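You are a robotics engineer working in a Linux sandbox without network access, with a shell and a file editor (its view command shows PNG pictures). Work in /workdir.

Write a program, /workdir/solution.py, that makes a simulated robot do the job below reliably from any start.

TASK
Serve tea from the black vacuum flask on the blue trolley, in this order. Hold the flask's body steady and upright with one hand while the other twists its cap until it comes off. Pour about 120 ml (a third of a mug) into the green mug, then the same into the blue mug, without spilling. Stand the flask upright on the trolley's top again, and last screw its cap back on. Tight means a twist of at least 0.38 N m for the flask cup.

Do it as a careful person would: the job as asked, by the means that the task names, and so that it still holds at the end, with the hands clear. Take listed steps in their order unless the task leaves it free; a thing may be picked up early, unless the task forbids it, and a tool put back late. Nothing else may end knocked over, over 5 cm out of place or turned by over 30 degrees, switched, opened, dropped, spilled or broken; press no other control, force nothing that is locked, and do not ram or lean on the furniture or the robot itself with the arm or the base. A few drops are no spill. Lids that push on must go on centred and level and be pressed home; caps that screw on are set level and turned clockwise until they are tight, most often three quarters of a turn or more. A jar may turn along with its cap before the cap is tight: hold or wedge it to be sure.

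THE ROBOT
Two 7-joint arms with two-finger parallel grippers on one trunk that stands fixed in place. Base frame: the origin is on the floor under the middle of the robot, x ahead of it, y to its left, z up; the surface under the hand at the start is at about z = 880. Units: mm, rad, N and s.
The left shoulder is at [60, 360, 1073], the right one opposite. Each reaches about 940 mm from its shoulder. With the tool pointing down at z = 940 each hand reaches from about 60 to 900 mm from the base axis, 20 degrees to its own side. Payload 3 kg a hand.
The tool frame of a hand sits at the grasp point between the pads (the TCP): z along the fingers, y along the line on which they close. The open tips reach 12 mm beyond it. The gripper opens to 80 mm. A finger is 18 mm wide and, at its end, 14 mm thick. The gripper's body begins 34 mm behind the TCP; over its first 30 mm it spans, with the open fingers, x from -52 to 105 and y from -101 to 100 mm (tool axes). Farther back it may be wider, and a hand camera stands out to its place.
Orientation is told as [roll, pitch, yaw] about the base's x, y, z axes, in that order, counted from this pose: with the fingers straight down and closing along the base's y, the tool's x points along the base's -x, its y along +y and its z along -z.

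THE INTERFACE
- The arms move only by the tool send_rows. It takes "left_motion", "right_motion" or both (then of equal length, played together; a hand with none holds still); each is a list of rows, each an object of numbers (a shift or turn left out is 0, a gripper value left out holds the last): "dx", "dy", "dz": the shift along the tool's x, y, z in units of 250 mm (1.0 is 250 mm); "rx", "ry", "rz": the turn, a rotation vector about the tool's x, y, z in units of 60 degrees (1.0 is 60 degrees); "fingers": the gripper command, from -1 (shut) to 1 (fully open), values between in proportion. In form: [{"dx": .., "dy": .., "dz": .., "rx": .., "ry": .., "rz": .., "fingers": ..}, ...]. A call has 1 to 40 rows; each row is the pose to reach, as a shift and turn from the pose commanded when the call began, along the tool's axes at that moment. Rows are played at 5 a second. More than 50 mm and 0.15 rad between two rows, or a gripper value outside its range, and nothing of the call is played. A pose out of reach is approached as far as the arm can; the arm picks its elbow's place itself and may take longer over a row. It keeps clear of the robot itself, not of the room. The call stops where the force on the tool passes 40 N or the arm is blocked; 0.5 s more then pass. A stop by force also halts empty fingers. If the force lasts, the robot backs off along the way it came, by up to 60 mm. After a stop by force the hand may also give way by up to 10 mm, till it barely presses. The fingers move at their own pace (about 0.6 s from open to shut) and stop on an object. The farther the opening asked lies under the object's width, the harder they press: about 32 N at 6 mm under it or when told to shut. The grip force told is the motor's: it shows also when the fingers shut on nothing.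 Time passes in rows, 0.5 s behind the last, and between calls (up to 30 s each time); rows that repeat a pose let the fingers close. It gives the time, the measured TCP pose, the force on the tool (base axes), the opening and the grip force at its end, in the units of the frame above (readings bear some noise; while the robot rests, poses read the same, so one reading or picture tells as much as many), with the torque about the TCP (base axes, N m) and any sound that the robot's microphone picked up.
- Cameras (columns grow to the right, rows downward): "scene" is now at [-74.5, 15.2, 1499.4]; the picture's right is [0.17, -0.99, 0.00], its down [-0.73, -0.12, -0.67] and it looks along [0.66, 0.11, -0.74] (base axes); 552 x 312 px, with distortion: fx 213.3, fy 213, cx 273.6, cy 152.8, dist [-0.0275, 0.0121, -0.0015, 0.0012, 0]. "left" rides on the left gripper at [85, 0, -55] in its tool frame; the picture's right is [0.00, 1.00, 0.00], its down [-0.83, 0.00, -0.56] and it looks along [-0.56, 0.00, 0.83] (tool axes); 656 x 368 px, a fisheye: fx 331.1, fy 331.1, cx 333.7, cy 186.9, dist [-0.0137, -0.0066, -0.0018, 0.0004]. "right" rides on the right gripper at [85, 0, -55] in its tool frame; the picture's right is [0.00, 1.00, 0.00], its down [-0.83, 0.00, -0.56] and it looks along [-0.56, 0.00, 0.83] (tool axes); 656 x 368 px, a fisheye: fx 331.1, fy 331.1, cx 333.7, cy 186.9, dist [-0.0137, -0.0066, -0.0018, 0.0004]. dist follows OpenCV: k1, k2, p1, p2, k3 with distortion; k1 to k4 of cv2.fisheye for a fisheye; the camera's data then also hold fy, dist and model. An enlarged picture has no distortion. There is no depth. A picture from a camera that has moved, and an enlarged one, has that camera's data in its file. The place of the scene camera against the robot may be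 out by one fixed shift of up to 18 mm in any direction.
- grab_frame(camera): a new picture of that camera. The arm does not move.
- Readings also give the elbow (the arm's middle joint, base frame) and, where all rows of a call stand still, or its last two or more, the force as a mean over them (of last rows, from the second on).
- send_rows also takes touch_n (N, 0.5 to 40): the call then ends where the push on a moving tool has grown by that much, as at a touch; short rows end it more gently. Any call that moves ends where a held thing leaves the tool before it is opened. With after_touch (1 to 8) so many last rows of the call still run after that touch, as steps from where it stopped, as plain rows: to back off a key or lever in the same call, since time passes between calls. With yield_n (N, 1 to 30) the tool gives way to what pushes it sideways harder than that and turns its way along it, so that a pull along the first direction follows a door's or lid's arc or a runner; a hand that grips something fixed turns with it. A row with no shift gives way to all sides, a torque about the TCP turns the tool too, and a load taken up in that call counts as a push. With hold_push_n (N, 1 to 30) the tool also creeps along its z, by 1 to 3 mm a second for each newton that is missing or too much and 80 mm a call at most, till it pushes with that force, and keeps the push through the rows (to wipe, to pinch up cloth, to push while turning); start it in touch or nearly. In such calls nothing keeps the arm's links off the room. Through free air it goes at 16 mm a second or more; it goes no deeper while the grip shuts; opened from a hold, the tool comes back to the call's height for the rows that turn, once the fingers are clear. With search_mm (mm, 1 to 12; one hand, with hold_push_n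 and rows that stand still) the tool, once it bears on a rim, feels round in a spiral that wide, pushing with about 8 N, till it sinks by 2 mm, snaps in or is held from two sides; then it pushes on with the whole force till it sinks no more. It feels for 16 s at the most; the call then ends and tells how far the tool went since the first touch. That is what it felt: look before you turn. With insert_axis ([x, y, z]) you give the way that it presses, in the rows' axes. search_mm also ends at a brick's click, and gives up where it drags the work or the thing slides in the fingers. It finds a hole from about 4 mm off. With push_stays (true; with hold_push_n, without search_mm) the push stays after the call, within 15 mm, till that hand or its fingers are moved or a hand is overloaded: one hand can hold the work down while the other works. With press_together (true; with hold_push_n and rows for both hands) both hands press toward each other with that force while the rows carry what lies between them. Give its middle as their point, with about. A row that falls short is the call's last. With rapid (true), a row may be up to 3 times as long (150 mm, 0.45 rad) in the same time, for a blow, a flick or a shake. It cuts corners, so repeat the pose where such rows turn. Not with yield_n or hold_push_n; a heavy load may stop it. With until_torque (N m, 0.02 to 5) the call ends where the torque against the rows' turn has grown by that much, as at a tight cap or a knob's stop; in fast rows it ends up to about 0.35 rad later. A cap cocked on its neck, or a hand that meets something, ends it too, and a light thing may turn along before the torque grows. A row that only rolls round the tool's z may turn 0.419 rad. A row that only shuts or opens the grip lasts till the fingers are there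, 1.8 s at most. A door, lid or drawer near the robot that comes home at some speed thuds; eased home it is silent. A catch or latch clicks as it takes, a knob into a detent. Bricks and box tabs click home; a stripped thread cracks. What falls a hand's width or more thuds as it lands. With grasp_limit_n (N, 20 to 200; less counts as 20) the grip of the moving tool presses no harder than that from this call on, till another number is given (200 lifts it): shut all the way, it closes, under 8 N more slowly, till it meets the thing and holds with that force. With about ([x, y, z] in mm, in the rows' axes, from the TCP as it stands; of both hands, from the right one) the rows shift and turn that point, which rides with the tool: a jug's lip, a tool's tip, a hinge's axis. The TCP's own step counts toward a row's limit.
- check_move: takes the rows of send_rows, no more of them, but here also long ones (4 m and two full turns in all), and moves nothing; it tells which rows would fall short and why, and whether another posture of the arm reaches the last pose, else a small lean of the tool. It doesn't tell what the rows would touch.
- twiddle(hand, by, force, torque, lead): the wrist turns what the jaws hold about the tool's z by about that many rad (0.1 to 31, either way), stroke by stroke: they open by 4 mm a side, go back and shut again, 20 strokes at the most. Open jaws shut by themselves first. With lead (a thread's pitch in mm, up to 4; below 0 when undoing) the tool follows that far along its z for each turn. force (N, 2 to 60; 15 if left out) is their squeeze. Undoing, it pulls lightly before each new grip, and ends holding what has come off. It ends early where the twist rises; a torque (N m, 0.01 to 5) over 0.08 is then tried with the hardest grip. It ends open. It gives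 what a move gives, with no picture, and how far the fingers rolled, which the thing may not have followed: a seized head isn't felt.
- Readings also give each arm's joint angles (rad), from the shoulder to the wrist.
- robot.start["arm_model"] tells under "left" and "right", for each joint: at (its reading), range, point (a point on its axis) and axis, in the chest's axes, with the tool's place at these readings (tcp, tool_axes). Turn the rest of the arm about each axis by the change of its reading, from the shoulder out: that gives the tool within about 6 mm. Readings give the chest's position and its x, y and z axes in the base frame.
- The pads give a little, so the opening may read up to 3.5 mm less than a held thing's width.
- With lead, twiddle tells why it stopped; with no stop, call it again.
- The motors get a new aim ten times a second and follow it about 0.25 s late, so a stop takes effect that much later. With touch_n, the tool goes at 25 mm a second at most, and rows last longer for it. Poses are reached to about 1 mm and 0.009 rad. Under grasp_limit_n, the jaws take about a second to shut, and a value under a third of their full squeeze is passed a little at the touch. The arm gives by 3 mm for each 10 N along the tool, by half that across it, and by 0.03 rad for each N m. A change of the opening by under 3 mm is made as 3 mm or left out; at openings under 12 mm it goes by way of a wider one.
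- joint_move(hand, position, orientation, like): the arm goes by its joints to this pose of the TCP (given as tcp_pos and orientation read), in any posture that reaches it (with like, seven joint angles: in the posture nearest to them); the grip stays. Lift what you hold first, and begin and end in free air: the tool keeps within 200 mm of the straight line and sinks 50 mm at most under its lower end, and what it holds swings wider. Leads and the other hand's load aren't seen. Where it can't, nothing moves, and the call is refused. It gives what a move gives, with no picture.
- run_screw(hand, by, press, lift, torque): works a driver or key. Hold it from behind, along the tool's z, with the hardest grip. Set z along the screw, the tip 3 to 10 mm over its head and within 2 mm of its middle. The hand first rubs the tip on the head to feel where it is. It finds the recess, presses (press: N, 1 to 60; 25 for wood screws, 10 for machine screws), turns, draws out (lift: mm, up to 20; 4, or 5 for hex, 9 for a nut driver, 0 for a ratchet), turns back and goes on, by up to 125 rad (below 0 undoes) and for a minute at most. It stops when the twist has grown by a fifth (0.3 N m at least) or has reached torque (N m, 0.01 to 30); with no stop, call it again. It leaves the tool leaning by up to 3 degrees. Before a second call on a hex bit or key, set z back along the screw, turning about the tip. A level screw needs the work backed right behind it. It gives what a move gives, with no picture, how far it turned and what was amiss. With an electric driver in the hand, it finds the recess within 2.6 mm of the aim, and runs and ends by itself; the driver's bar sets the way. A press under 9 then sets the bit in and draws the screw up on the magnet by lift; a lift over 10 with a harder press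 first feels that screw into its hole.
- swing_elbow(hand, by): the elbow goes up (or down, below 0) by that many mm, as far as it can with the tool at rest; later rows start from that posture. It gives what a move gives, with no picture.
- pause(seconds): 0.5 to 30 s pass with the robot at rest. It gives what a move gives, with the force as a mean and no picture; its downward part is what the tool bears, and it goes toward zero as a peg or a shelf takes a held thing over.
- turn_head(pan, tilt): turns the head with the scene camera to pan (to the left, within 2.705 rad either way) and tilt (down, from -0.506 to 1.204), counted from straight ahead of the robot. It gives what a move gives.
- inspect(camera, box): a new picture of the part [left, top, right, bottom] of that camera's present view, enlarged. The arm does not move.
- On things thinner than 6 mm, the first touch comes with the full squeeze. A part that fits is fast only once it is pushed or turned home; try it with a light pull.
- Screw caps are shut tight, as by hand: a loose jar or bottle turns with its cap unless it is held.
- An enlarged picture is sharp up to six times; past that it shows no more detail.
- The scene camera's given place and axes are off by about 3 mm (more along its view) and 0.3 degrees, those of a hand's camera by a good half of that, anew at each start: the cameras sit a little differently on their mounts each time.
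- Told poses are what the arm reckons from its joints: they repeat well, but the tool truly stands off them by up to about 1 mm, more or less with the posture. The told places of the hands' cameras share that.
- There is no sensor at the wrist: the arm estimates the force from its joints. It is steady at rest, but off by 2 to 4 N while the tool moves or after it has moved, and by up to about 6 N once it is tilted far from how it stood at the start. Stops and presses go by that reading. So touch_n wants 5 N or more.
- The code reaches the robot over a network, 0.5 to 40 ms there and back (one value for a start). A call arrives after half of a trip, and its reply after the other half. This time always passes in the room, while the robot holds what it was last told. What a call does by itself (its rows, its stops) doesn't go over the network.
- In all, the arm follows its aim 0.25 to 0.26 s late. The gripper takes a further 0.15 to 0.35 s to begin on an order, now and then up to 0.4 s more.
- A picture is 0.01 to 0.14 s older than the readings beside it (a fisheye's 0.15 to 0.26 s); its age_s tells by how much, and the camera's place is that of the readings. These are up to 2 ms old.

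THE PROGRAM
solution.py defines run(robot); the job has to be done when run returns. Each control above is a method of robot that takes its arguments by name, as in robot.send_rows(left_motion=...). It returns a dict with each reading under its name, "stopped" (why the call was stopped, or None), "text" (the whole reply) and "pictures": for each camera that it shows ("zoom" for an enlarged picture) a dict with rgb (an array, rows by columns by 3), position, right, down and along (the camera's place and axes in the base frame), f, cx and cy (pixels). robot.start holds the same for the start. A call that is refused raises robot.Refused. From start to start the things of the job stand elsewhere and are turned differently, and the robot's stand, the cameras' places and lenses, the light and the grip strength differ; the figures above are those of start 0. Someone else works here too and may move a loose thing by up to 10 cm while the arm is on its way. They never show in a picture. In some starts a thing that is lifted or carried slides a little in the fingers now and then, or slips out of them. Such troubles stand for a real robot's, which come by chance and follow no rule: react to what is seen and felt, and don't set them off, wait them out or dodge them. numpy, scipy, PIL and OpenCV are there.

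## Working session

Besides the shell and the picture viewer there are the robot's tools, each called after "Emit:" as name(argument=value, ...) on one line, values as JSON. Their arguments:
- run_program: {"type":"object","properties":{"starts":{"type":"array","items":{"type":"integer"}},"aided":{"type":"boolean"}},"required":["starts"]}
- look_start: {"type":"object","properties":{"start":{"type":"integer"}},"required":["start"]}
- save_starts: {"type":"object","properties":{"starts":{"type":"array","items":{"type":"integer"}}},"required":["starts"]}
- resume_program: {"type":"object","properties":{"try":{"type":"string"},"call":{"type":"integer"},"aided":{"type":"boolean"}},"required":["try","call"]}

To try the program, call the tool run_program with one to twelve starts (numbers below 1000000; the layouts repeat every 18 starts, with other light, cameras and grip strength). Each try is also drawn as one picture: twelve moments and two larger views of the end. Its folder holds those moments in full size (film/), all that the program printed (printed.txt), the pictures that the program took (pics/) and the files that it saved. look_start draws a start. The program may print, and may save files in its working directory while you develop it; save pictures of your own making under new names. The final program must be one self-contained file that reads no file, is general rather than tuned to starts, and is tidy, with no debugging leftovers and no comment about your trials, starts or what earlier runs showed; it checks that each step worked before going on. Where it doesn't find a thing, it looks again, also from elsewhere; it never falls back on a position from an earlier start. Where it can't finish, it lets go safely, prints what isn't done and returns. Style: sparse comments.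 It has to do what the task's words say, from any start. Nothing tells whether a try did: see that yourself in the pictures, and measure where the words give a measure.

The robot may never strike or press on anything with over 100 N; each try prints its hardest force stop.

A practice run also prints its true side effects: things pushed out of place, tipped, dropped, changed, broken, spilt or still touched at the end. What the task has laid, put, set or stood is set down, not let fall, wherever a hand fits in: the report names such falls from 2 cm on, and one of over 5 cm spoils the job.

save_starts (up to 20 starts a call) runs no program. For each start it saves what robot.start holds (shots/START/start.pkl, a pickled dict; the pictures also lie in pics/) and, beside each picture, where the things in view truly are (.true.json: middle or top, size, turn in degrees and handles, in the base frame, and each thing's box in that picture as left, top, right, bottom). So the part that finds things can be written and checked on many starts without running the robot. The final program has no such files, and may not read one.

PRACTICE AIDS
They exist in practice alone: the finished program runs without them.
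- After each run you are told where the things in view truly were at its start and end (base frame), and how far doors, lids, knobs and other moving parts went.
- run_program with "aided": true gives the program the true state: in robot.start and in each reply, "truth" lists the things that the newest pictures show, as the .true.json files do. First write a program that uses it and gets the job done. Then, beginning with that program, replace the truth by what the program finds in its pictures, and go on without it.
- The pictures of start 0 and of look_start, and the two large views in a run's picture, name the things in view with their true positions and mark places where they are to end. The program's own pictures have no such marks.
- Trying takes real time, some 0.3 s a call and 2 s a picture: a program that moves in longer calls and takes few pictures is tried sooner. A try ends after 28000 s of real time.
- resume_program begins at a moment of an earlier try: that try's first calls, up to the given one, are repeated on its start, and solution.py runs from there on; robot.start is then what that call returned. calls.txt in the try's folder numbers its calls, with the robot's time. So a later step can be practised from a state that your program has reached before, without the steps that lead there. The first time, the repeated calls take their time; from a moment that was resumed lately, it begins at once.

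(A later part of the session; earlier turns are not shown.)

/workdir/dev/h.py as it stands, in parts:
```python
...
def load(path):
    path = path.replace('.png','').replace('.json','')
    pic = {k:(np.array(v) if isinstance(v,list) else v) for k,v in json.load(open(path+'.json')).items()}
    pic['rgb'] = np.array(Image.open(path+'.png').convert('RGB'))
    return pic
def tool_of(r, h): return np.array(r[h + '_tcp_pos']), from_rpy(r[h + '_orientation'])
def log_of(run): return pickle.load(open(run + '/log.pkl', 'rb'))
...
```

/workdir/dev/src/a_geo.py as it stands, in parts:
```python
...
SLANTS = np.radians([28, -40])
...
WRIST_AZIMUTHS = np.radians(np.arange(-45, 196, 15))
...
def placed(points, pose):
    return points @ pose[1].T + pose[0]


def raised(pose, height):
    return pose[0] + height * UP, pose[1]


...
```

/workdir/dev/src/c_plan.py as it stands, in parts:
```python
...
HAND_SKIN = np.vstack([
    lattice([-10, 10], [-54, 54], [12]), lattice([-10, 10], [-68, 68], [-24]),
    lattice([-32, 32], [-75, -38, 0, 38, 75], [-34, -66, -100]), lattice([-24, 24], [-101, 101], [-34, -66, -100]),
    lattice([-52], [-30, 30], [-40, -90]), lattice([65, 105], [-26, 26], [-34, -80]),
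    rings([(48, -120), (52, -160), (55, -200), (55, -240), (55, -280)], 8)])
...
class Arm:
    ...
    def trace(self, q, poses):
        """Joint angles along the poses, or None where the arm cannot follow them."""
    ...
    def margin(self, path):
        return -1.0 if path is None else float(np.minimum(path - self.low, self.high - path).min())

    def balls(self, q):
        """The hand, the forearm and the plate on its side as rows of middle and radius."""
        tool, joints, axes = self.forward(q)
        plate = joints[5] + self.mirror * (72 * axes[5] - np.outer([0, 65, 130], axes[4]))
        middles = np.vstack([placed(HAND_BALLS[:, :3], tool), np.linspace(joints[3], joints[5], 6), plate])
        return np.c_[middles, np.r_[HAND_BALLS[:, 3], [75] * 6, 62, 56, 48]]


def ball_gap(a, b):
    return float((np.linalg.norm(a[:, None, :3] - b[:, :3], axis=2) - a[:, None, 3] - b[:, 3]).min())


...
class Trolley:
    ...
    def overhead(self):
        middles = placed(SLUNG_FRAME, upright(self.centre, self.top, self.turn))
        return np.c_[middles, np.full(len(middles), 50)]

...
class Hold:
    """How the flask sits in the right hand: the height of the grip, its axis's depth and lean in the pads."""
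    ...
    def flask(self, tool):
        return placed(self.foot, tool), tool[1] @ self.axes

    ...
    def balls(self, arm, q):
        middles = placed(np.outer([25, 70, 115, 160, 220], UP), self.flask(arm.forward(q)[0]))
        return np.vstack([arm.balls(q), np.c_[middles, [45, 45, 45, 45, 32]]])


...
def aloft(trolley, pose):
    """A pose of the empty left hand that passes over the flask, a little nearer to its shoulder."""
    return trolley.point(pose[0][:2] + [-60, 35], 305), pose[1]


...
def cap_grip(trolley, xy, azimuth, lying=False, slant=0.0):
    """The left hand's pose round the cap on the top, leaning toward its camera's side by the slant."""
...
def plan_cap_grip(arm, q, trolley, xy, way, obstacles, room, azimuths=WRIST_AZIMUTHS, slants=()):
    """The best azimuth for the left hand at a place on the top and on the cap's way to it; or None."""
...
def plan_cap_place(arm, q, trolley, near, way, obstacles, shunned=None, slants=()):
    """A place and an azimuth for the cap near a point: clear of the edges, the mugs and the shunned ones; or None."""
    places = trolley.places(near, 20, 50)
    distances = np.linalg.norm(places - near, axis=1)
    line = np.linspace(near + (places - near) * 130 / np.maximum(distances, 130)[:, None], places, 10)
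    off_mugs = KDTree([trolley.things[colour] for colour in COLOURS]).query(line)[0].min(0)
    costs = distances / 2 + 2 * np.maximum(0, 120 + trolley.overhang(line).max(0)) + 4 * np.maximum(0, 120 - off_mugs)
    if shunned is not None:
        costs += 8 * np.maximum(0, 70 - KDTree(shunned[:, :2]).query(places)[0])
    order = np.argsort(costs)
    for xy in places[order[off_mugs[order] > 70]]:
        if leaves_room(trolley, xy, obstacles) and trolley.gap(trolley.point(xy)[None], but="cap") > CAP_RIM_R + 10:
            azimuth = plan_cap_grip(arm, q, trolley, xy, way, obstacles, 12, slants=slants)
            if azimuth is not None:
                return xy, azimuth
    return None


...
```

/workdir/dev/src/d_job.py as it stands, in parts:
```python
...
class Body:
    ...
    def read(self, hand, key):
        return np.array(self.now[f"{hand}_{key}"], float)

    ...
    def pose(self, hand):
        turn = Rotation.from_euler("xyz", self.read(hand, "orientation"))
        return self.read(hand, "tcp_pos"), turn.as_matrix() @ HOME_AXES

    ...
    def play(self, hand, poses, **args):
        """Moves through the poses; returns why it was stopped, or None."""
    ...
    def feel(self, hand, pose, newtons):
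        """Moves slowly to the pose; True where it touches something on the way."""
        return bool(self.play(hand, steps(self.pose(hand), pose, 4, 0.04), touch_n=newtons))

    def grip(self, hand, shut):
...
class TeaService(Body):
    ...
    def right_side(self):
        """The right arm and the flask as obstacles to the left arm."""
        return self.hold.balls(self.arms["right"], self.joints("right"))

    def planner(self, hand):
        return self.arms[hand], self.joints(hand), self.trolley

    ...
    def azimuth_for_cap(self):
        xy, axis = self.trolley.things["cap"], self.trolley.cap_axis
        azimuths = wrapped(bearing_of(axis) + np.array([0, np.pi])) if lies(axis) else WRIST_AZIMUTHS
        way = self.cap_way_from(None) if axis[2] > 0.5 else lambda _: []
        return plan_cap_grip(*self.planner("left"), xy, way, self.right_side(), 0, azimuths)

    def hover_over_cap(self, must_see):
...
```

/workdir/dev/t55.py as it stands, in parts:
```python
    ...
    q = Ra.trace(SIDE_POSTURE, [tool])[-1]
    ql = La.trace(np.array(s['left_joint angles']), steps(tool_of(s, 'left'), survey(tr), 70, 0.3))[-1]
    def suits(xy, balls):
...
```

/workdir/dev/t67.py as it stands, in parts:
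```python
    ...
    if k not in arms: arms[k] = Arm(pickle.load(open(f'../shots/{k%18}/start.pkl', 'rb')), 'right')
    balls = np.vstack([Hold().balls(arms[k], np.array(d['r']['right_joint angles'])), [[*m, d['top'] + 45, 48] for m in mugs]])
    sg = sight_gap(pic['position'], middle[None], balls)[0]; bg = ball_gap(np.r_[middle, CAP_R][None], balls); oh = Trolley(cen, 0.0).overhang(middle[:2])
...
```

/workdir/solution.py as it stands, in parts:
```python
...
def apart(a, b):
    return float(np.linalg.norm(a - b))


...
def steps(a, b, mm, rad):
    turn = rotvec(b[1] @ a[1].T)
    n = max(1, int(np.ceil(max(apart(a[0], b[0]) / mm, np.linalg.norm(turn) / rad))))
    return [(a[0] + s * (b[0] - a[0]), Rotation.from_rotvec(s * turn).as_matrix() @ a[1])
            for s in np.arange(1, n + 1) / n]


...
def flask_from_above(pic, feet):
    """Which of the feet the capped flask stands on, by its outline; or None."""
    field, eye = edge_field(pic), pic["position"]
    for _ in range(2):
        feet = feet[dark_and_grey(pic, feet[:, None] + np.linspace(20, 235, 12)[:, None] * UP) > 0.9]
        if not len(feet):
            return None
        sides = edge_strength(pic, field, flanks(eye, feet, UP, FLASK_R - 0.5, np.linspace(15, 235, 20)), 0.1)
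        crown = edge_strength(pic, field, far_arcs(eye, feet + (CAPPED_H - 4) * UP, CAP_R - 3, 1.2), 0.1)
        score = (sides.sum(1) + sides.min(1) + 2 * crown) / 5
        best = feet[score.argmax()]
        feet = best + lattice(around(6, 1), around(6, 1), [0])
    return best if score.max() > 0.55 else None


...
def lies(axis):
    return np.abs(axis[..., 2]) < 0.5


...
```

```bash
cd /workdir; ls runs | tail -30; cat dev/e16.py; cat dev/lg.py; cat dev/src/z_spy.py
```

```text
030_start103
030_start104
030_start105
030_start106
030_start107
030_start108
030_start109
030_start110
030_start111
031_start112
031_start113
031_start114
031_start115
031_start116
031_start117
032_start114
033_start114
034_start114
035_start0
035_start1
035_start12
035_start14
035_start15
035_start2
035_start3
035_start4
035_start5
035_start6
035_start8
035_start9


def run(robot):
    """Imitates slides: before each long carry the cap is gripped anew, too high and off centre."""
    mode = int(round(sum(robot.start["left_tcp_pos"]) * 10)) % 4
    slide, off = [(19, 4), (27, -4), (24, 7), (12, -8)][mode]
    print('slide', slide, 'off', off)
    job = TeaService(robot)
    real, fired = job.carry_cap, []
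    def regrip(at):
        job.grip("left", False)
        job.go("left", (at[0] + slide * UP + off * at[1][:, 0], at[1]), mm=8, within=1.0)
        job.grip("left", True)
    def carry_cap(way):
        outward = way[-1][0][2] < job.trolley.top + 100
        if outward and "out" not in fired:
            fired.append("out")
            up = job.pose("left"); seat = cap_pose(job.trolley, job.flask()[0][:2])
            job.feel("left", job.over_cap(seat, 0), 8)
            regrip(job.over_cap(seat, 6))
            p, R = job.pose("left")
            job.go("left", (np.r_[p[:2], up[0][2]], R), mm=8)
        elif not outward and len(way) > 2 and "back" not in fired:
            fired.append("back")
            regrip(job.pose("left"))
        return real(way)
    job.carry_cap = carry_cap
    for action in (job.open_flask, job.close_flask, job.clear_left, job.clear_right):
        try:
            action()
        except Unfinished as why:
            print(action.__name__, 'Unfinished', why)
import pickle, sys, numpy as np
np.set_printoptions(precision=2, suppress=True, linewidth=220)
L = pickle.load(open(sys.argv[1] + '/log.pkl', 'rb'))
a, b = int(sys.argv[2]), int(sys.argv[3]); hands = sys.argv[4:] or ['left', 'right']
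for r in L:
    if a <= r['n'] <= b and r['call'] not in ('inspect', 'grab_frame'):
        s = f"#{r['n']} {r['call'][:5]} t={r['t']}"
        for h in hands:
            s += f" {h[0].upper()} {np.array(r[h+'_tcp_pos'])} F{np.array(r.get(h+'_mean force', r[h+'_wrist_force']))} o{r[h+'_opening']} q{np.array(r[h+'_joint angles'])}"
        s += ' ' + ' '.join(f"{t['name'][:5]}{[int(x) for x in t['centre']]}t{t.get('tilt')}" for t in r.get('truth') or [] if 'flask' in t['name'])
        print(s, (r['stopped'] or '')[:60])


# ---- development wrapper
import pickle as _pickle, traceback as _tb
np.set_printoptions(precision=2, suppress=True, linewidth=200)
_out = open('dev.txt', 'w')
def _say(*a): print(*a, file=_out); _out.flush()
class Spy:
    def __init__(self, robot):
        self.r = robot; self.start = robot.start; self.Refused = robot.Refused
        self.n = 0; self.last = {}; self.rel = {}; self.log = []; self.t = 0
        self.note('start', robot.start, {})
    def __getattr__(self, name):
        def f(**a):
            r = getattr(self.r, name)(**a); self.n += 1
            self.note(name, r, a)
            return r
        return f
    def note(self, name, r, a):
        if r.get('stopped'): _say(f'      #{self.n} {name} t={r.get("t")} STOP', r['stopped'][:120])
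        for l in r['text'].split('\n'):
            if not l.startswith(('left','right','chest','head','t:','stopped','truth','hardest','stops so')) and l.strip() and name not in ('grab_frame', 'inspect', 'start'): _say(f'      #{self.n} TEXT', l[:200])
        if 'left_tcp_pos' not in r: return
        self.t = r['t']
        self.log.append({k: v for k, v in r.items() if k not in ('pictures', 'text', 'arm_model')} | {'n': self.n, 'call': name, 'args': a})
        T = r.get('truth') or []
        ms = [t for t in T if t['name'] == 'enamel mug']
        for t in T:
            if 'centre' not in t: continue
            key = t['name']
            if key == 'enamel mug':
                if len(ms) != 2: continue
                key += str(ms.index(t))
            c = np.array(t['centre'])
            hand = {'vacuum flask': 'right', 'flask cup': 'left'}.get(key)
            if hand and r[hand + '_gripper_force'] > 5 and 55 < r[hand + '_opening'] < 76:
                R = Rotation.from_euler('xyz', r[hand + '_orientation']).as_matrix() @ HOME_AXES; rel = R.T @ (c - r[hand + '_tcp_pos'])
                if key not in self.rel or np.linalg.norm(rel - self.rel[key]) > 2.5:
                    _say(f'      #{self.n} t={r["t"]} HELD {key} {rel} tilt {t.get("tilt")} at {c} open {r[hand + "_opening"]} force {r[hand + "_gripper_force"]}'); self.rel[key] = rel
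                self.last[key] = c
            else:
                self.rel.pop(key, None)
                if key not in self.last or np.linalg.norm(c - self.last[key]) > 4:
                    _say(f'      #{self.n} t={r["t"]} {"MOVED" if key in self.last else "AT"} {key} {self.last.get(key)} -> {c} yaw {t.get("yaw")} tilt {t.get("tilt")}; L {r["left_tcp_pos"]} R {r["right_tcp_pos"]}'); self.last[key] = c
_spy = [None]
def _fmt(v):
    if isinstance(v, (float, np.floating)): return f'{v:.2f}'
    if isinstance(v, (tuple, list)): return '(' + ', '.join(map(_fmt, v[:4])) + ')'
    if isinstance(v, dict): return '{' + ', '.join(f'{k}: {_fmt(x)}' for k, x in v.items()) + '}'
    if isinstance(v, Pour): return f'Pour{np.degrees([v.bearing, v.hand_side])}'
    if isinstance(v, np.ndarray) and v.ndim > 1: return '..'
    return str(v)
def _wrap(f, name, enter=False):
    def g(*a, **k):
        if enter: _say(f'#{_spy[0].n} t={_spy[0].t} > {name}')
        try: r = f(*a, **k)
        except Exception as e:
            if enter: _say(f'#{_spy[0].n} ! {name} {e!r}')
            raise
        if name == 'flask_slide' and (r is None or abs(r) <= 6): return r
        if not enter or r is not None: _say(f'   #{_spy[0].n} t={_spy[0].t} {name} = {_fmt(r)}')
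        return r
    return g
for _n in ('mount_shift', 'trolley_in', 'mugs_in', 'flask_from_above', 'flask_ahead', 'flask_slide', 'cap_hangs_low', 'plan_grasp', 'plan_stand', 'plan_pour', 'plan_view', 'cap_in', 'plan_cap_place'):
    globals()[_n] = _wrap(globals()[_n], _n)
_ci = cap_in; _fc = fit_cap; _fits = []
def fit_cap(*a):
    r = _fc(*a); _fits.append(r[0]); return r
def cap_in(pic, guess, top):
    g = _fits[-1:]; _fits.clear(); r = _ci(pic, guess, top); _say('      guess', guess, np.array(g), 'scores', np.array(_fits[1::2])); _fits.clear(); return r
_fh = flask_in_hand; _fl = [None]
def flask_in_hand(pic, tool, play):
    r = _fh(pic, tool, play); v = None if r is None else np.r_[r[0], 60*r[1]]
    if v is None or _fl[0] is None or np.abs(v - _fl[0]).max() > 1.5: _say(f'   #{_spy[0].n} t={_spy[0].t} flask_in_hand = {_fmt(r)}'); _fl[0] = v
    return r
_ts = stream_step
def stream_step(amount, rate, last):
    s = _ts(amount, rate, last); R = Rotation.from_euler('xyz', _spy[0].log[-1]['right_orientation']).as_matrix() @ HOME_AXES
    _say(f'   #{_spy[0].n} t={_spy[0].t} tilt {np.degrees(np.arccos(-R[2, 0])):.1f} ml {amount:.0f} rate {rate:.0f} step {s:.2f}'); return s
for _n in ('find_trolley', 'take_flask', 'reach_for_flask', 'close_on_flask', 'carry', 'put_down', 'stand_nearby', 'stand_flask', 'twist_off', 'seat_cap', 'twist_on', 'fill', 'pour_portion', 'let_run', 'clear_left', 'clear_right', 'lower_cap', 'fetch_cap', 'find_cap', 'pick_cap', 'tip_cap', 'azimuth_for_cap', 'make_room', 'lift_off_neck', 'cap_from_neck', 'lift_cap', 'grip_on_neck'):
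    setattr(TeaService, _n, _wrap(getattr(TeaService, _n), _n, True))
_fm = TeaService.take_flask
def _take(self):
    _say('top', self.trolley.top); return _fm(self)
TeaService.take_flask = _take
_run = run
def run(robot):
    _spy[0] = spy = Spy(robot)
    try: _run(spy)
    except Exception:
        _say(_tb.format_exc()); raise
    finally: _pickle.dump(spy.log, open('log.pkl', 'wb'))
```

```bash
cd /workdir; cat runs/035_start9/dev.txt | cut -c1-230 | sed -n '/> fetch_cap/,$p' | head -70
```

```text
#66 t=93.3 > fetch_cap
#66 t=93.3 > find_cap
   #69 t=95.0 mugs_in = {green: [672.66 120.85 965.54], blue: [ 729.19 -100.03  965.54]}
   #70 t=95.0 cap_in = ([470.68 101.   917.84], [0. 0. 1.])
      guess [471.28 101.   922.34] [] scores [0.59 0.39 0.37 0.34 0.37 0.35]
   #70 t=95.0 find_cap = True
#70 t=95.0 > azimuth_for_cap
   #70 t=95.0 azimuth_for_cap = 1.05
#70 t=95.0 > pick_cap
#70 t=95.0 > azimuth_for_cap
   #70 t=95.0 azimuth_for_cap = 1.05
   #75 t=100.7 cap_in = ([470.08  99.8  917.84], [0. 0. 1.])
      guess [470.68 101.   922.34] [] scores [0.54 0.42 0.45 0.37 0.41 0.42]
      #78 t=108.0 HELD flask cup [-0.28  0.53  9.1 ] tilt 0 at [471.  99. 914.] open 71.6 force 32.2
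   #78 t=108.0 pick_cap = ([470.08  99.8  923.34], ..)
      #81 t=112.2 HELD flask cup [-4.82  0.32 28.1 ] tilt 0 at [470.  99. 914.] open 71.0 force 32.2
#82 t=117.7 > seat_cap
      #86 send_rows t=123.0 STOP stopped in row 7 (left hand): the force on the tool changed by as much as was asked; the commanded pose now lies on the 
      #87 TEXT the left tool went since the first touch: [-7.5, -4.6, -1.1]
#87 t=144.2 > grip_on_neck
      #88 t=146.6 MOVED flask cup [ 428.  -59. 1106.] -> [ 432.  -57. 1106.] yaw 133.0 tilt 0; L [426.1, -59.9, 1133.1] R [432.4, -62.1, 1005.9]
      #90 t=149.9 HELD flask cup [-7.38 -0.1   5.03] tilt 0 at [ 432.  -58. 1106.] open 71.0 force 33.1
   #90 t=149.9 grip_on_neck = True
   #90 t=149.9 seat_cap = True
#90 t=149.9 > twist_on
      #92 t=161.2 MOVED flask cup [ 424.  -55. 1104.] -> [ 431.  -57. 1103.] yaw -103.0 tilt 0; L [434.0, -58.3, 1109.1] R [432.6, -61.8, 1005.8]
#93 t=163.9 > grip_on_neck
      #95 t=166.8 HELD flask cup [ 1.82 -0.13  7.8 ] tilt 0 at [ 431.  -57. 1104.] open 72.3 force 32.2
   #95 t=166.8 grip_on_neck = True
      #96 send_rows t=173.9 STOP stopped in row 18 (left hand): the torque grew by the amount asked; the commanded pose is now the measured one
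#113 t=191.1 > grip_on_neck
      #115 t=193.6 HELD flask cup [ 0.56 -0.48  8.4 ] tilt 0 at [ 432.  -57. 1103.] open 71.9 force 32.2
   #115 t=193.6 grip_on_neck = True
      #116 send_rows t=196.6 STOP stopped in row 13 (left hand): the torque grew by the amount asked; the commanded pose is now the measured one
   #124 t=203.9 twist_on = True
#124 t=203.9 > clear_left
#128 t=209.6 > clear_right
   #133 t=216.6 flask_ahead = [432.1  -54.3  885.81]
```

```bash
cd /workdir; cat runs/035_start3/dev.txt | cut -c1-230 | sed -n '/> lower_cap/,$p' | head -110
```

```text
#52 t=66.0 > lower_cap
      #53 send_rows t=71.2 STOP stopped in row 22 (left hand): the force on the tool changed by as much as was asked; the commanded pose now lies on the
      #56 t=75.5 HELD flask cup [-7.63  0.15 32.56] tilt 0 at [ 480. -142. 1106.] open 69.8 force 37.0
      #58 t=85.9 HELD flask cup [-7.43 -0.22 36.91] tilt 1 at [545. 104. 919.] open 65.8 force 35.9
      #60 send_rows t=88.1 STOP stopped in row 3 (left hand): the force on the tool changed by as much as was asked; the commanded pose now lies on the 
   #61 t=89.4 lower_cap = True
#61 t=89.4 > find_cap
   #66 t=97.2 mugs_in = {blue: [758.51  80.63 963.72], green: [410.97 142.24 963.72]}
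   #67 t=97.2 cap_in = ([554.87 140.41 916.02], [0. 0. 1.])
      guess [560.27 138.41 920.52] [] scores [0.63 0.45 0.37 0.41 0.42 0.38]
   #67 t=97.2 find_cap = True
#68 t=98.8 > fetch_cap
#68 t=98.8 > find_cap
   #71 t=100.6 mugs_in = {blue: [758.18  80.88 963.72], green: [410.77 142.18 963.72]}
   #72 t=100.6 cap_in = ([554.87 140.41 916.02], [0. 0. 1.])
      guess [554.87 140.41 920.52] [] scores [0.68 0.48 0.4  0.37 0.41 0.38]
   #72 t=100.6 find_cap = True
#72 t=100.6 > azimuth_for_cap
   #72 t=100.6 azimuth_for_cap = 0.00
#72 t=100.6 > pick_cap
#72 t=100.6 > azimuth_for_cap
   #72 t=100.6 azimuth_for_cap = 0.00
   #77 t=108.1 cap_in = ([554.87 139.81 916.02], [0. 0. 1.])
      guess [554.87 140.41 920.52] [] scores [0.56 0.48 0.42 0.45 0.45 0.4 ]
      #80 t=115.6 HELD flask cup [-0.1   0.29  6.9 ] tilt 0 at [554. 140. 914.] open 70.6 force 36.6
   #80 t=115.6 pick_cap = ([554.87 139.81 921.52], ..)
      #83 t=119.8 HELD flask cup [-7.7   0.25 31.4 ] tilt 0 at [554. 140. 914.] open 70.1 force 37.3
      #84 send_rows t=124.9 STOP stopped in row 23 (left hand): the held thing left the tool; the commanded pose is now the measured one
      #84 TEXT heard: thud
      #84 t=124.9 MOVED flask cup [554. 140. 914.] -> [636. -41. 914.] yaw 25.0 tilt 180; L [512.7, -20.1, 1157.8] R [479.8, -147.1, 1004.5]
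#85 t=126.5 > find_cap
   #91 t=134.9 mugs_in = {blue: [758.48  81.04 963.72], green: [411.21 142.91 963.72]}
   #92 t=134.9 cap_in = ([637.4  -40.6  916.02], [-0. -0. -1.])
      guess [640.   -48.   916.02] [0.73] scores [0.6  0.69 0.47 0.49 0.5  0.52]
   #92 t=134.9 find_cap = True
#92 t=134.9 > azimuth_for_cap
   #92 t=134.9 azimuth_for_cap = 1.57
#92 t=134.9 > pick_cap
#92 t=134.9 > azimuth_for_cap
   #92 t=134.9 azimuth_for_cap = 1.57
   #97 t=142.7 cap_in = ([636.8  -40.6  916.02], [-0. -0. -1.])
      guess [637.4  -40.6  920.52] [] scores [0.64 0.67 0.56 0.55 0.57 0.59]
      #100 t=149.8 HELD flask cup [-0.2  0.2  7.7] tilt 180 at [637. -41. 914.] open 72.2 force 36.9
   #100 t=149.8 pick_cap = ([636.8  -40.6  921.52], ..)
#100 t=149.8 > tip_cap
   #100 t=149.8 plan_cap_place = None
   #100 t=149.8 tip_cap = False
#100 t=149.8 > make_room
#104 t=163.1 > stand_flask
   #106 t=164.1 mugs_in = {blue: [758.36  81.   963.72], green: [411.29 142.77 963.72]}
   #107 t=164.1 cap_in = ([637.6  -40.   916.02], [-0. -0. -1.])
      guess [636.8  -40.6  920.52] [] scores [0.6  0.7  0.45 0.47 0.48 0.47]
   #108 t=164.1 flask_in_hand = ([ 0.   -0.16  5.  ], [-1. -0. -0.])
   #108 t=164.1 plan_stand = ([ 441.   -117.    884.52], ..)
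#108 t=164.1 > carry
   #116 t=170.2 carry = True
   #118 t=171.2 mugs_in = {blue: [758.14  80.75 963.72], green: [410.96 142.24 963.72]}
   #119 t=171.2 cap_in = ([637.6  -40.6  916.02], [-0. -0. -1.])
      guess [637.6  -40.   920.52] [] scores [0.59 0.74 0.47 0.47 0.52 0.5 ]
#119 t=171.2 > put_down
      #122 send_rows t=175.4 STOP stopped in row 7 (right hand): the force on the tool changed by as much as was asked; the commanded pose now lies on the
      #123 send_rows t=176.4 STOP stopped in row 2 (right hand): the force on the tool changed by as much as was asked; the commanded pose now lies on the
#124 t=177.7 > close_on_flask
      #128 t=180.9 HELD vacuum flask [2.5  0.19 5.4 ] tilt 0 at [ 441. -118. 1002.] open 71.0 force 37.0
   #128 t=180.9 close_on_flask = True
   #128 t=180.9 make_room = True
#128 t=180.9 > find_cap
   #131 t=182.6 mugs_in = {blue: [758.23  80.7  963.72], green: [410.7  142.53 963.72]}
   #132 t=182.6 cap_in = ([637.6  -40.   916.02], [-0. -0. -1.])
      guess [637.6  -40.6  920.52] [] scores [0.53 0.7  0.46 0.49 0.51 0.48]
   #132 t=182.6 find_cap = True
#132 t=182.6 > azimuth_for_cap
   #132 t=182.6 azimuth_for_cap = 1.57
#132 t=182.6 > pick_cap
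#132 t=182.6 > azimuth_for_cap
   #132 t=182.6 azimuth_for_cap = 1.57
   #137 t=188.8 cap_in = ([636.8  -46.   916.02], [-0. -0. -1.])
      guess [637.6  -40.   920.52] [] scores [0.67 0.63 0.55 0.54 0.58 0.59]
      #140 t=195.9 HELD flask cup [ 5.48 -0.27  7.41] tilt 180 at [636. -41. 914.] open 72.2 force 36.9
   #140 t=195.9 pick_cap = ([636.8  -46.   921.52], ..)
#140 t=195.9 > tip_cap
   #140 t=195.9 plan_cap_place = ([576.8  -6. ], -0.79)
#140 t=195.9 > lower_cap
      #143 t=217.7 HELD flask cup [8.31 0.13 7.26] tilt 179 at [582. -12. 940.] open 71.5 force 33.4
      #144 send_rows t=219.9 STOP stopped in row 8 (left hand): the force on the tool changed by as much as was asked; the commanded pose now lies on the 
   #145 t=221.0 lower_cap = True
      #149 t=227.4 HELD flask cup [-2.53 -0.61 27.85] tilt 180 at [583. -11. 915.] open 70.3 force 37.2
      #151 send_rows t=232.2 STOP stopped in row 7 (left hand): the force on the tool changed by as much as was asked; the commanded pose now lies on the 
      #152 t=233.5 MOVED flask cup [567.   6. 926.] -> [572.  -7. 919.] yaw -137.0 tilt 90; L [577.1, -5.9, 949.6] R [441.2, -123.5, 1004.5]
   #154 t=236.7 tip_cap = True
#154 t=236.7 > find_cap
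   #159 t=244.8 mugs_in = {blue: [758.49  80.77 963.72], green: [411.08 142.39 963.72]}
   #160 t=244.8 cap_in = ([573.4   -6.8  920.52], [ 0.71 -0.71  0.05])
      guess [580.    -8.   916.02] [0.51] scores [0.31 0.29 0.33 0.58 0.34 0.46]
   #160 t=244.8 find_cap = True
#160 t=244.8 > azimuth_for_cap
   #160 t=244.8 azimuth_for_cap = 2.36
#160 t=244.8 > pick_cap
#160 t=244.8 > azimuth_for_cap
   #160 t=244.8 azimuth_for_cap = 2.36
   #165 t=252.6 cap_in = ([572.    -5.6  920.52], [ 0.68 -0.73  0.05])
      guess [573.4   -6.8  920.52] [] scores [0.42 0.4  0.54 0.63 0.51 0.54]
      #168 t=259.4 HELD flask cup [-0.85 -0.28  8.9 ] tilt 90 at [573.  -6. 919.] open 71.5 force 37.3
   #168 t=259.4 pick_cap = ([572.    -5.6  927.52], ..)
#168 t=259.4 > tip_cap
   #168 t=259.4 plan_cap_place = None
   #168 t=259.4 tip_cap = False
#168 t=259.4 > make_room
   #168 t=259.4 make_room = False
#168 ! fetch_cap Unfinished('the cap was not found or could not be gripped')
```

```bash
cd /workdir; cat dev/h.py | head -60; cat dev/e15.py; python3 dev/lg.py runs/035_start9 83 96 left | cut -c1-220; grep -n "trolley_in\|^top" runs/035_start3/dev.txt; ls shots | head -30
```

```text
import pickle, time, glob, json, os, sys
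from PIL import Image, ImageDraw
HERE = os.path.dirname(os.path.abspath(__file__))
for f in sorted(glob.glob(HERE + '/src/[a-c]_*.py')): exec(open(f).read())
np.set_printoptions(precision=2, suppress=True, linewidth=220)
def from_rpy(rpy): return Rotation.from_euler("xyz", rpy).as_matrix() @ np.diag([-1., 1, -1])
def load(path):
    path = path.replace('.png','').replace('.json','')
    pic = {k:(np.array(v) if isinstance(v,list) else v) for k,v in json.load(open(path+'.json')).items()}
    pic['rgb'] = np.array(Image.open(path+'.png').convert('RGB'))
    return pic
def tool_of(r, h): return np.array(r[h + '_tcp_pos']), from_rpy(r[h + '_orientation'])
def log_of(run): return pickle.load(open(run + '/log.pkl', 'rb'))
def true_of(k):
    T = json.load(open(f'{HERE}/../shots/{k%18}/pics/000_scene.true.json')); T = T if isinstance(T, list) else T['things']
    n = lambda s: [t for t in T if t['name'] == s]
    return np.array(n('hoist trolley top')[0]['top'][:2]), np.array(n('vacuum flask')[0]['centre'][:2]), [np.array(m['centre'][:2]) - 16*heading(np.radians(m['yaw']))[:2] for m in n('enamel mug')]
_sh = {}
def shift_of(run, h):
    if (run, h) not in _sh:
        r = log_of(run)[0]; tool = tool_of(r, h); pic = load(f'{run}/pics/000_{h}'); pic['position'] = placed(CAMERA, tool)
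        _sh[run, h] = mount_shift(pic, tool, r[h + '_opening'])
    return _sh[run, h]
def hand_pic(run, f, h, L=None):
    """calibrated picture, with the reply whose pose fits it best"""
    L = L or log_of(run); pic = load(f)
    def e(r):
        t = tool_of(r, h); return np.linalg.norm((pic['position'] - t[0]) @ t[1] - CAMERA) + 100*np.linalg.norm(pic['along'] @ t[1] - [-0.5615, 0, 0.8275]) + 100*np.linalg.norm(pic['right'] @ t[1] - [0, 1, 0])
    r = min(L, key=e); tool = tool_of(r, h); pic['position'] = placed(CAMERA + shift_of(run, h), tool)
    return pic, r, tool


def resumed(robot):
    start = dict(robot.start)
    start["pictures"] = {h: robot.grab_frame(camera=h)["pictures"][h] for h in ("left", "right")}
    robot.start = start
    job = TeaService(robot)
    trolley = job.trolley = Trolley(np.array([600.0, -20.0]), 0.0)
    trolley.top = 883.0
    trolley.things = {"green": np.array([500.5, -64.0]), "blue": np.array([664.0, -176.0])}
    job.lookout = view_pose(trolley.point(trolley.centre - [45, 0], 40), -np.pi / 2, 540, 1.08, 0.47)
    job.home, job.cap_loose = job.flask()[0][:2], True
    return job


def run(robot):
    job = resumed(robot)
    job.trolley.things["cap"] = np.array([693.0, -79.0])
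    for action in (job.close_flask, job.clear_left, job.clear_right):
        action()
#83 send_ t=118.4 L [ 432.   -56.5 1195.4] F[-0.9  0.9  0.3] o71.0 q[ 0.46 -0.01  0.38  1.76  0.01  1.39 -1.25] vacuu[432, -57, 1002]t0 flask[430, -61, 1168]t0 
#84 send_ t=120.4 L [ 432.   -56.6 1195.5] F[0.4 0.6 0.7] o71.0 q[ 0.44 -0.02  0.4   1.77  0.01  1.38  1.29] vacuu[432, -57, 1002]t0 flask[436, -55, 1168]t0 
#85 send_ t=121.2 L [ 431.7  -56.6 1193.5] F[0.3 0.5 1.5] o71.0 q[ 0.44 -0.01  0.4   1.77  0.01  1.39  1.29] vacuu[432, -57, 1002]t0 flask[436, -54, 1166]t0 
#86 send_ t=123.0 L [ 432.3  -56.3 1178.9] F[1.5 0.3 1. ] o71.0 q[ 0.44 -0.02  0.4   1.81  0.01  1.35  1.29] vacuu[432, -57, 1002]t0 flask[435, -55, 1151]t5 stopped in row 7 (left hand): the force on the tool changed 
#87 send_ t=144.2 L [ 423.6  -61.5 1133.5] F[-0.54 -0.57  7.74] o71.0 q[ 0.45 -0.01  0.41  1.92 -0.01  1.23  1.33] vacuu[429, -58, 1002]t1 flask[428, -59, 1106]t1 
#88 send_ t=146.6 L [ 426.1  -59.9 1133.1] F[ 0.25 -0.22  0.61] o79.9 q[ 0.44 -0.01  0.41  1.92 -0.01  1.23  1.32] vacuu[431, -57, 1002]t0 flask[432, -57, 1106]t0 
#89 send_ t=148.1 L [ 425.3  -61.4 1111.2] F[ 1.  -0.1  1.8] o79.9 q[0.45 0.   0.41 1.96 0.   1.18 1.32] vacuu[432, -57, 1002]t0 flask[432, -57, 1106]t0 
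#90 send_ t=149.9 L [ 425.4  -61.2 1111.1] F[-1.3   0.11  2.13] o71.0 q[0.44 0.   0.41 1.96 0.01 1.18 1.32] vacuu[432, -57, 1002]t0 flask[432, -58, 1106]t0 
#91 send_ t=158.4 L [ 430.7  -58.8 1109.4] F[11.5  2.1  6.1] o71.0 q[ 0.43  0.01  0.42  1.95 -0.02  1.18 -2.78] vacuu[428, -56, 1003]t2 flask[424, -55, 1104]t2 
#92 send_ t=161.2 L [ 434.   -58.3 1109.1] F[ 0.24 -0.03  0.31] o79.9 q[ 0.43  0.02  0.42  1.94 -0.02  1.19 -2.8 ] vacuu[432, -57, 1002]t0 flask[431, -57, 1103]t0 
#93 send_ t=163.9 L [ 425.   -61.5 1106.6] F[-0.3  0.8  1.1] o79.9 q[0.44 0.   0.41 1.97 0.01 1.16 1.3 ] vacuu[432, -57, 1002]t0 flask[431, -57, 1104]t0 
#94 send_ t=165.0 L [ 432.5  -55.9 1111.8] F[ 1.1 -0.9  2.4] o79.9 q[0.43 0.01 0.41 1.96 0.   1.18 1.28] vacuu[432, -57, 1002]t0 flask[431, -57, 1104]t0 
#95 send_ t=166.8 L [ 432.6  -56.1 1111.8] F[ 1.34 -0.69  2.41] o72.3 q[ 0.43  0.01  0.41  1.96 -0.    1.18  1.28] vacuu[432, -57, 1002]t0 flask[431, -57, 1104]t0 
#96 send_ t=173.9 L [ 432.   -57.6 1110.5] F[ 0.9 -1.3  1. ] o72.3 q[ 0.43  0.01  0.42  1.96 -0.01  1.18 -0.5 ] vacuu[432, -56, 1002]t1 flask[432, -56, 1103]t1 stopped in row 18 (left hand): the torque grew by the amount
8:   #3 t=2.4 trolley_in = ([651.  21.], 0.00)
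9:   #7 t=8.2 trolley_in = ([650.  32.], 0.00)
12:top 884.5234558734738
0
1
10
11
12
13
14
15
16
17
2
3
4
5
6
7
8
9
```

```bash
cd /workdir; cat > dev/t80.py <<'EOF'
exec(open('/workdir/dev/h.py').read().replace("os.path.dirname(os.path.abspath(__file__))", "'/workdir/dev'"))
L = log_of('/workdir/runs/035_start3')
st = pickle.load(open('/workdir/shots/3/start.pkl', 'rb'))
arms = {h: Arm(st, h) for h in ('left', 'right')}
r = [x for x in L if x['n'] == 168][0]
tr = Trolley(np.array([650., 32.]), 0.0); tr.top = 884.5
tr.things = {'blue': np.array([758.5, 80.8]), 'green': np.array([411., 142.4]), 'cap': np.array([572., -5.6])}
hold = Hold(); tool = tool_of(r, 'right'); flask = hold.flask(tool)
obst = hold.balls(arms['right'], np.array(r['right_joint angles']))
q = np.array(r['left_joint angles']); print(q)
for az in (2.36, -0.79):
    grip = cap_grip(tr, tr.things['cap'], az, True)
    t = time.time()
    print(az, 'grip', plan_cap_grip(arms['left'], q, tr, tr.things['cap'], lambda _: [], obst, 0, [az]),
      'grip slants', plan_cap_grip(arms['left'], q, tr, tr.things['cap'], lambda _: [], obst, 0, [az], SLANTS),
      'place', plan_cap_place(arms['left'], q, tr, grip[0][:2], partial(cap_way, tr, flask[0][:2], grip), obst, slants=SLANTS), time.time() - t)
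grip = cap_grip(tr, tr.things['cap'], 2.36, True)
way = partial(cap_way, tr, flask[0][:2], grip)
for xy in ([576.8, -6.], [572, -5.6], [592, 14.4], [612, 34]):
  xy = np.array(xy)
  for az in WRIST_AZIMUTHS:
    g = cap_grip(tr, xy, az); leaning = [cap_grip(tr, xy, az, True, s) for s in SLANTS]
    gap = tr.gap(np.vstack([placed(HAND_SKIN, p) for p in (g, *leaning)]), but='cap')
    path = arms['left'].trace(q, [aloft(tr, g), raised(g, 115), *leaning, g, *way(g)[:5:-2]])
    bg = None if path is None else ball_gap(np.vstack([arms['left'].balls(j) for j in path]), np.vstack([obst, tr.overhead()]))
    print(xy, round(np.degrees(az)), 'gap', round(gap), 'margin', round(arms['left'].margin(path), 2), 'ball', bg and round(bg))
EOF
python3 dev/t80.py
```

```text
[-0.03  0.53  0.72  1.88 -0.44  0.9   0.09]
2.36 grip 2.36 grip slants None place None 5.169696092605591
-0.79 grip -0.79 grip slants -0.79 place None 5.186468839645386
[576.8  -6. ] -45 gap 14 margin -1.0 ball None
[576.8  -6. ] -30 gap 11 margin 0.66 ball 3
[576.8  -6. ] -15 gap 16 margin 0.74 ball -8
[576.8  -6. ] 0 gap -7 margin 0.76 ball -8
[576.8  -6. ] 15 gap -10 margin 0.76 ball -24
[576.8  -6. ] 30 gap -10 margin 0.8 ball -65
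[576.8  -6. ] 45 gap -10 margin 0.84 ball -74
[576.8  -6. ] 60 gap 14 margin 0.9 ball -44
[576.8  -6. ] 75 gap 14 margin 0.96 ball -82
[576.8  -6. ] 90 gap 11 margin 0.81 ball -60
[576.8  -6. ] 105 gap 23 margin 0.58 ball -29
[576.8  -6. ] 120 gap -1 margin 0.32 ball -3
[576.8  -6. ] 135 gap -3 margin -1.0 ball None
[576.8  -6. ] 150 gap -6 margin -1.0 ball None
[576.8  -6. ] 165 gap 4 margin 0.27 ball -4
[576.8  -6. ] 180 gap 10 margin 0.55 ball -3
[576.8  -6. ] 195 gap 5 margin 0.36 ball -14
[572.   -5.6] -45 gap 17 margin -1.0 ball None
[572.   -5.6] -30 gap 15 margin 0.66 ball 1
[572.   -5.6] -15 gap 16 margin 0.73 ball -11
[572.   -5.6] 0 gap -5 margin 0.77 ball -12
[572.   -5.6] 15 gap -10 margin 0.79 ball -22
[572.   -5.6] 30 gap -10 margin 0.84 ball -64
[572.   -5.6] 45 gap -10 margin 0.87 ball -78
[572.   -5.6] 60 gap 19 margin 0.92 ball -46
[572.   -5.6] 75 gap 16 margin 0.97 ball -79
[572.   -5.6] 90 gap 15 margin 0.83 ball -65
[572.   -5.6] 105 gap 22 margin 0.61 ball -29
[572.   -5.6] 120 gap -5 margin 0.38 ball -3
[572.   -5.6] 135 gap -6 margin 0.14 ball 10
[572.   -5.6] 150 gap -9 margin 0.11 ball 0
[572.   -5.6] 165 gap 7 margin 0.35 ball -7
[572.   -5.6] 180 gap 13 margin 0.57 ball -6
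[572.   -5.6] 195 gap 9 margin 0.35 ball -15
[592.   14.4] -45 gap -10 margin -1.0 ball None
[592.   14.4] -30 gap -9 margin 0.62 ball 28
[592.   14.4] -15 gap 7 margin 0.72 ball 17
[592.   14.4] 0 gap -20 margin 0.75 ball 15
[592.   14.4] 15 gap -26 margin 0.75 ball -7
[592.   14.4] 30 gap -27 margin 0.79 ball -45
[592.   14.4] 45 gap -18 margin 0.84 ball -56
[592.   14.4] 60 gap 8 margin 0.9 ball -28
[592.   14.4] 75 gap -10 margin 0.95 ball -63
[592.   14.4] 90 gap -9 margin 0.83 ball -48
[592.   14.4] 105 gap 2 margin 0.6 ball -13
[592.   14.4] 120 gap 1 margin 0.35 ball 13
[592.   14.4] 135 gap -11 margin -1.0 ball None
[592.   14.4] 150 gap -11 margin -1.0 ball None
[592.   14.4] 165 gap -1 margin 0.18 ball 20
[592.   14.4] 180 gap 4 margin 0.5 ball 21
[592.   14.4] 195 gap 5 margin 0.4 ball 9
[612  34] -45 gap -13 margin -1.0 ball None
[612  34] -30 gap -16 margin 0.59 ball 29
[612  34] -15 gap -18 margin 0.65 ball 27
[612  34] 0 gap -48 margin 0.72 ball 29
[612  34] 15 gap -45 margin 0.73 ball 12
[612  34] 30 gap -50 margin 0.77 ball -20
[612  34] 45 gap -30 margin 0.82 ball -29
[612  34] 60 gap -16 margin 0.88 ball -15
[612  34] 75 gap -16 margin 0.94 ball -39
[612  34] 90 gap -12 margin 0.83 ball -26
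[612  34] 105 gap -3 margin 0.59 ball 5
[612  34] 120 gap -18 margin 0.29 ball 30
[612  34] 135 gap -20 margin -1.0 ball None
[612  34] 150 gap -22 margin -1.0 ball None
[612  34] 165 gap -12 margin -1.0 ball None
[612  34] 180 gap -13 margin 0.35 ball 32
[612  34] 195 gap -4 margin 0.45 ball 31
```

```bash
cd /workdir; cp -r dev/src dev/src_v6a; python3 - <<'EOF'
import re
p='dev/src/d_job.py'; s=open(p).read()
old='''        return bool(self.play(hand, steps(self.pose(hand), pose, 4, 0.04), touch_n=newtons))
'''
new='''        for _ in range(2):
            touched = bool(self.play(hand, steps(self.pose(hand), pose, 4, 0.04), touch_n=newtons))
            if touched or apart(self.pose(hand)[0], pose[0]) < 3:
                break
        return touched
'''
assert old in s; s=s.replace(old,new)
old='''        return plan_cap_grip(*self.planner("left"), xy, way, self.right_side(), 0, azimuths)
'''
new='''        plan = partial(plan_cap_grip, *self.planner("left"), xy, way, self.right_side(), 0, azimuths)
        for_tipping = plan(SLANTS) if lies(axis) else None
        return plan() if for_tipping is None else for_tipping
'''
assert old in s; s=s.replace(old,new)
open(p,'w').write(s)
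p='dev/src/c_plan.py'; s=open(p).read()
old='''obstacles, 12, slants=slants)'''
new='''obstacles, 7 if len(slants) else 12, slants=slants)'''
assert old in s; s=s.replace(old,new)
open(p,'w').write(s)
EOF
python3 dev/t80.py | head -3; dev/mk.sh e16.py; python3 -m pyflakes solution.py; awk 'length > 120 {print FILENAME": "FNR" "length}' dev/src/[a-d]_*.py
```

```text
[-0.03  0.53  0.72  1.88 -0.44  0.9   0.09]
2.36 grip 2.36 grip slants None place (array([572. ,  14.4]), np.float64(-0.5235987755982988)) 0.3395514488220215
-0.79 grip -0.79 grip slants -0.79 place (array([572. ,  -5.6]), np.float64(-0.7853981633974483)) 0.19336414337158203
python3.13: No module named pyflakes
```

Emit:
run_program(starts=[3,9,2,14,7,10], aided=true)

```text
start 3: the program ran to its end; ended at 234 s after 134 calls; force stops 0; side effects: none; picture: runs/036_start3/film.png
truly, at the start (base frame, mm): vacuum flask middle [480.0, -142.0, 1002.0], turned -141.0 degrees; enamel mug middle [394.0, 139.0, 923.0], turned -175.0 degrees; enamel mug middle [773.0, 71.0, 923.0], turned -28.0 degrees; hoist trolley top top [650.0, 30.0, 883.0], turned 90.0 degrees; flask cup middle [480.0, -142.0, 1102.0], turned -141.0 degrees
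truly, at the end (base frame, mm): vacuum flask middle [480.0, -143.0, 1002.0], turned -142.0 degrees; enamel mug middle [394.0, 139.0, 923.0], turned -175.0 degrees; enamel mug middle [773.0, 71.0, 923.0], turned -28.0 degrees; hoist trolley top top [650.0, 30.0, 883.0], turned 90.0 degrees; flask cup middle [480.0, -143.0, 1102.0], turned -27.0 degrees
slide 24 off 7
Cap: turned 346 degrees, up to 0.60 N m

start 9: the program ran to its end; ended at 174 s after 110 calls; force stops 0; side effects: none; picture: runs/036_start9/film.png
truly, at the start (base frame, mm): vacuum flask middle [432.0, -56.0, 1002.0], turned 25.0 degrees; enamel mug middle [687.0, 109.0, 923.0], turned -39.0 degrees; enamel mug middle [722.0, -116.0, 923.0], turned -139.0 degrees; hoist trolley top top [650.0, -20.0, 883.0], turned 90.0 degrees; flask cup middle [432.0, -56.0, 1102.0], turned 25.0 degrees
truly, at the end (base frame, mm): vacuum flask middle [432.0, -56.0, 1002.0], turned 24.0 degrees; enamel mug middle [687.0, 109.0, 923.0], turned -39.0 degrees; enamel mug middle [722.0, -116.0, 923.0], turned -139.0 degrees; hoist trolley top top [650.0, -20.0, 883.0], turned 90.0 degrees; flask cup middle [432.0, -56.0, 1102.0], turned 141.0 degrees
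slide 19 off 4
Cap: turned 354 degrees, up to 0.62 N m

start 2: the program ran to its end; ended at 286 s after 201 calls; force stops 0; side effects: none; picture: runs/036_start2/film.png
truly, at the start (base frame, mm): vacuum flask middle [377.0, -89.0, 1002.0], turned -31.0 degrees; enamel mug middle [547.0, 7.0, 923.0], turned 28.0 degrees; enamel mug middle [512.0, -194.0, 923.0], turned -78.0 degrees; hoist trolley top top [550.0, -70.0, 883.0], turned 90.0 degrees; flask cup middle [377.0, -89.0, 1102.0], turned -31.0 degrees
truly, at the end (base frame, mm): vacuum flask middle [378.0, -87.0, 1002.0], turned -39.0 degrees; enamel mug middle [547.0, 7.0, 923.0], turned 28.0 degrees; enamel mug middle [512.0, -194.0, 923.0], turned -78.0 degrees; hoist trolley top top [550.0, -70.0, 883.0], turned 90.0 degrees; flask cup middle [378.0, -87.0, 1102.0], turned 87.0 degrees
slide 27 off -4
Cap: turned 370 degrees, up to 0.71 N m

start 14: the program ran to its end; ended at 250 s after 159 calls; force stops 0; side effects: none; picture: runs/036_start14/film.png
truly, at the start (base frame, mm): vacuum flask middle [504.0, -115.0, 1002.0], turned 167.0 degrees; enamel mug middle [492.0, 97.0, 923.0], turned 152.0 degrees; enamel mug middle [706.0, -55.0, 923.0], turned -4.0 degrees; hoist trolley top top [600.0, -70.0, 883.0], turned 90.0 degrees; flask cup middle [504.0, -115.0, 1102.0], turned 167.0 degrees
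truly, at the end (base frame, mm): vacuum flask middle [504.0, -115.0, 1002.0], turned 166.0 degrees; enamel mug middle [492.0, 97.0, 923.0], turned 152.0 degrees; enamel mug middle [706.0, -55.0, 923.0], turned -4.0 degrees; hoist trolley top top [600.0, -70.0, 883.0], turned 90.0 degrees; flask cup middle [504.0, -115.0, 1102.0], turned 56.0 degrees
slide 19 off 4
Cap: turned 342 degrees, up to 0.69 N m

start 7: the program ran to its end; ended at 231 s after 155 calls; force stops 0; side effects: none; picture: runs/036_start7/film.png
truly, at the start (base frame, mm): vacuum flask middle [623.0, -39.0, 1002.0], turned -144.0 degrees; enamel mug middle [476.0, 17.0, 923.0], turned -94.0 degrees; enamel mug middle [723.0, 133.0, 923.0], turned -40.0 degrees; hoist trolley top top [600.0, -20.0, 883.0], turned 90.0 degrees; flask cup middle [623.0, -39.0, 1102.0], turned -144.0 degrees
truly, at the end (base frame, mm): vacuum flask middle [388.0, -168.0, 1002.0], turned -143.0 degrees; enamel mug middle [476.0, 17.0, 923.0], turned -94.0 degrees; enamel mug middle [723.0, 133.0, 923.0], turned -40.0 degrees; hoist trolley top top [600.0, -20.0, 883.0], turned 90.0 degrees; flask cup middle [388.0, -168.0, 1102.0], turned -28.0 degrees
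slide 24 off 7
Cap: turned 346 degrees, up to 0.62 N m

start 10: the program ran to its end; ended at 278 s after 190 calls; force stops 0; side effects: none; picture: runs/036_start10/film.png
truly, at the start (base frame, mm): vacuum flask middle [538.0, -221.0, 1002.0], turned 152.0 degrees; enamel mug middle [555.0, 77.0, 923.0], turned 3.0 degrees; enamel mug middle [699.0, -56.0, 923.0], turned -10.0 degrees; hoist trolley top top [600.0, -70.0, 883.0], turned 90.0 degrees; flask cup middle [538.0, -221.0, 1102.0], turned 152.0 degrees
truly, at the end (base frame, mm): vacuum flask middle [498.0, -201.0, 1002.0], turned 150.0 degrees; enamel mug middle [555.0, 77.0, 923.0], turned 3.0 degrees; enamel mug middle [699.0, -56.0, 923.0], turned -10.0 degrees; hoist trolley top top [600.0, -70.0, 883.0], turned 90.0 degrees; flask cup middle [498.0, -201.0, 1102.0], turned -55.0 degrees
slide 12 off -8
Cap: turned 336 degrees, up to 0.58 N m
```

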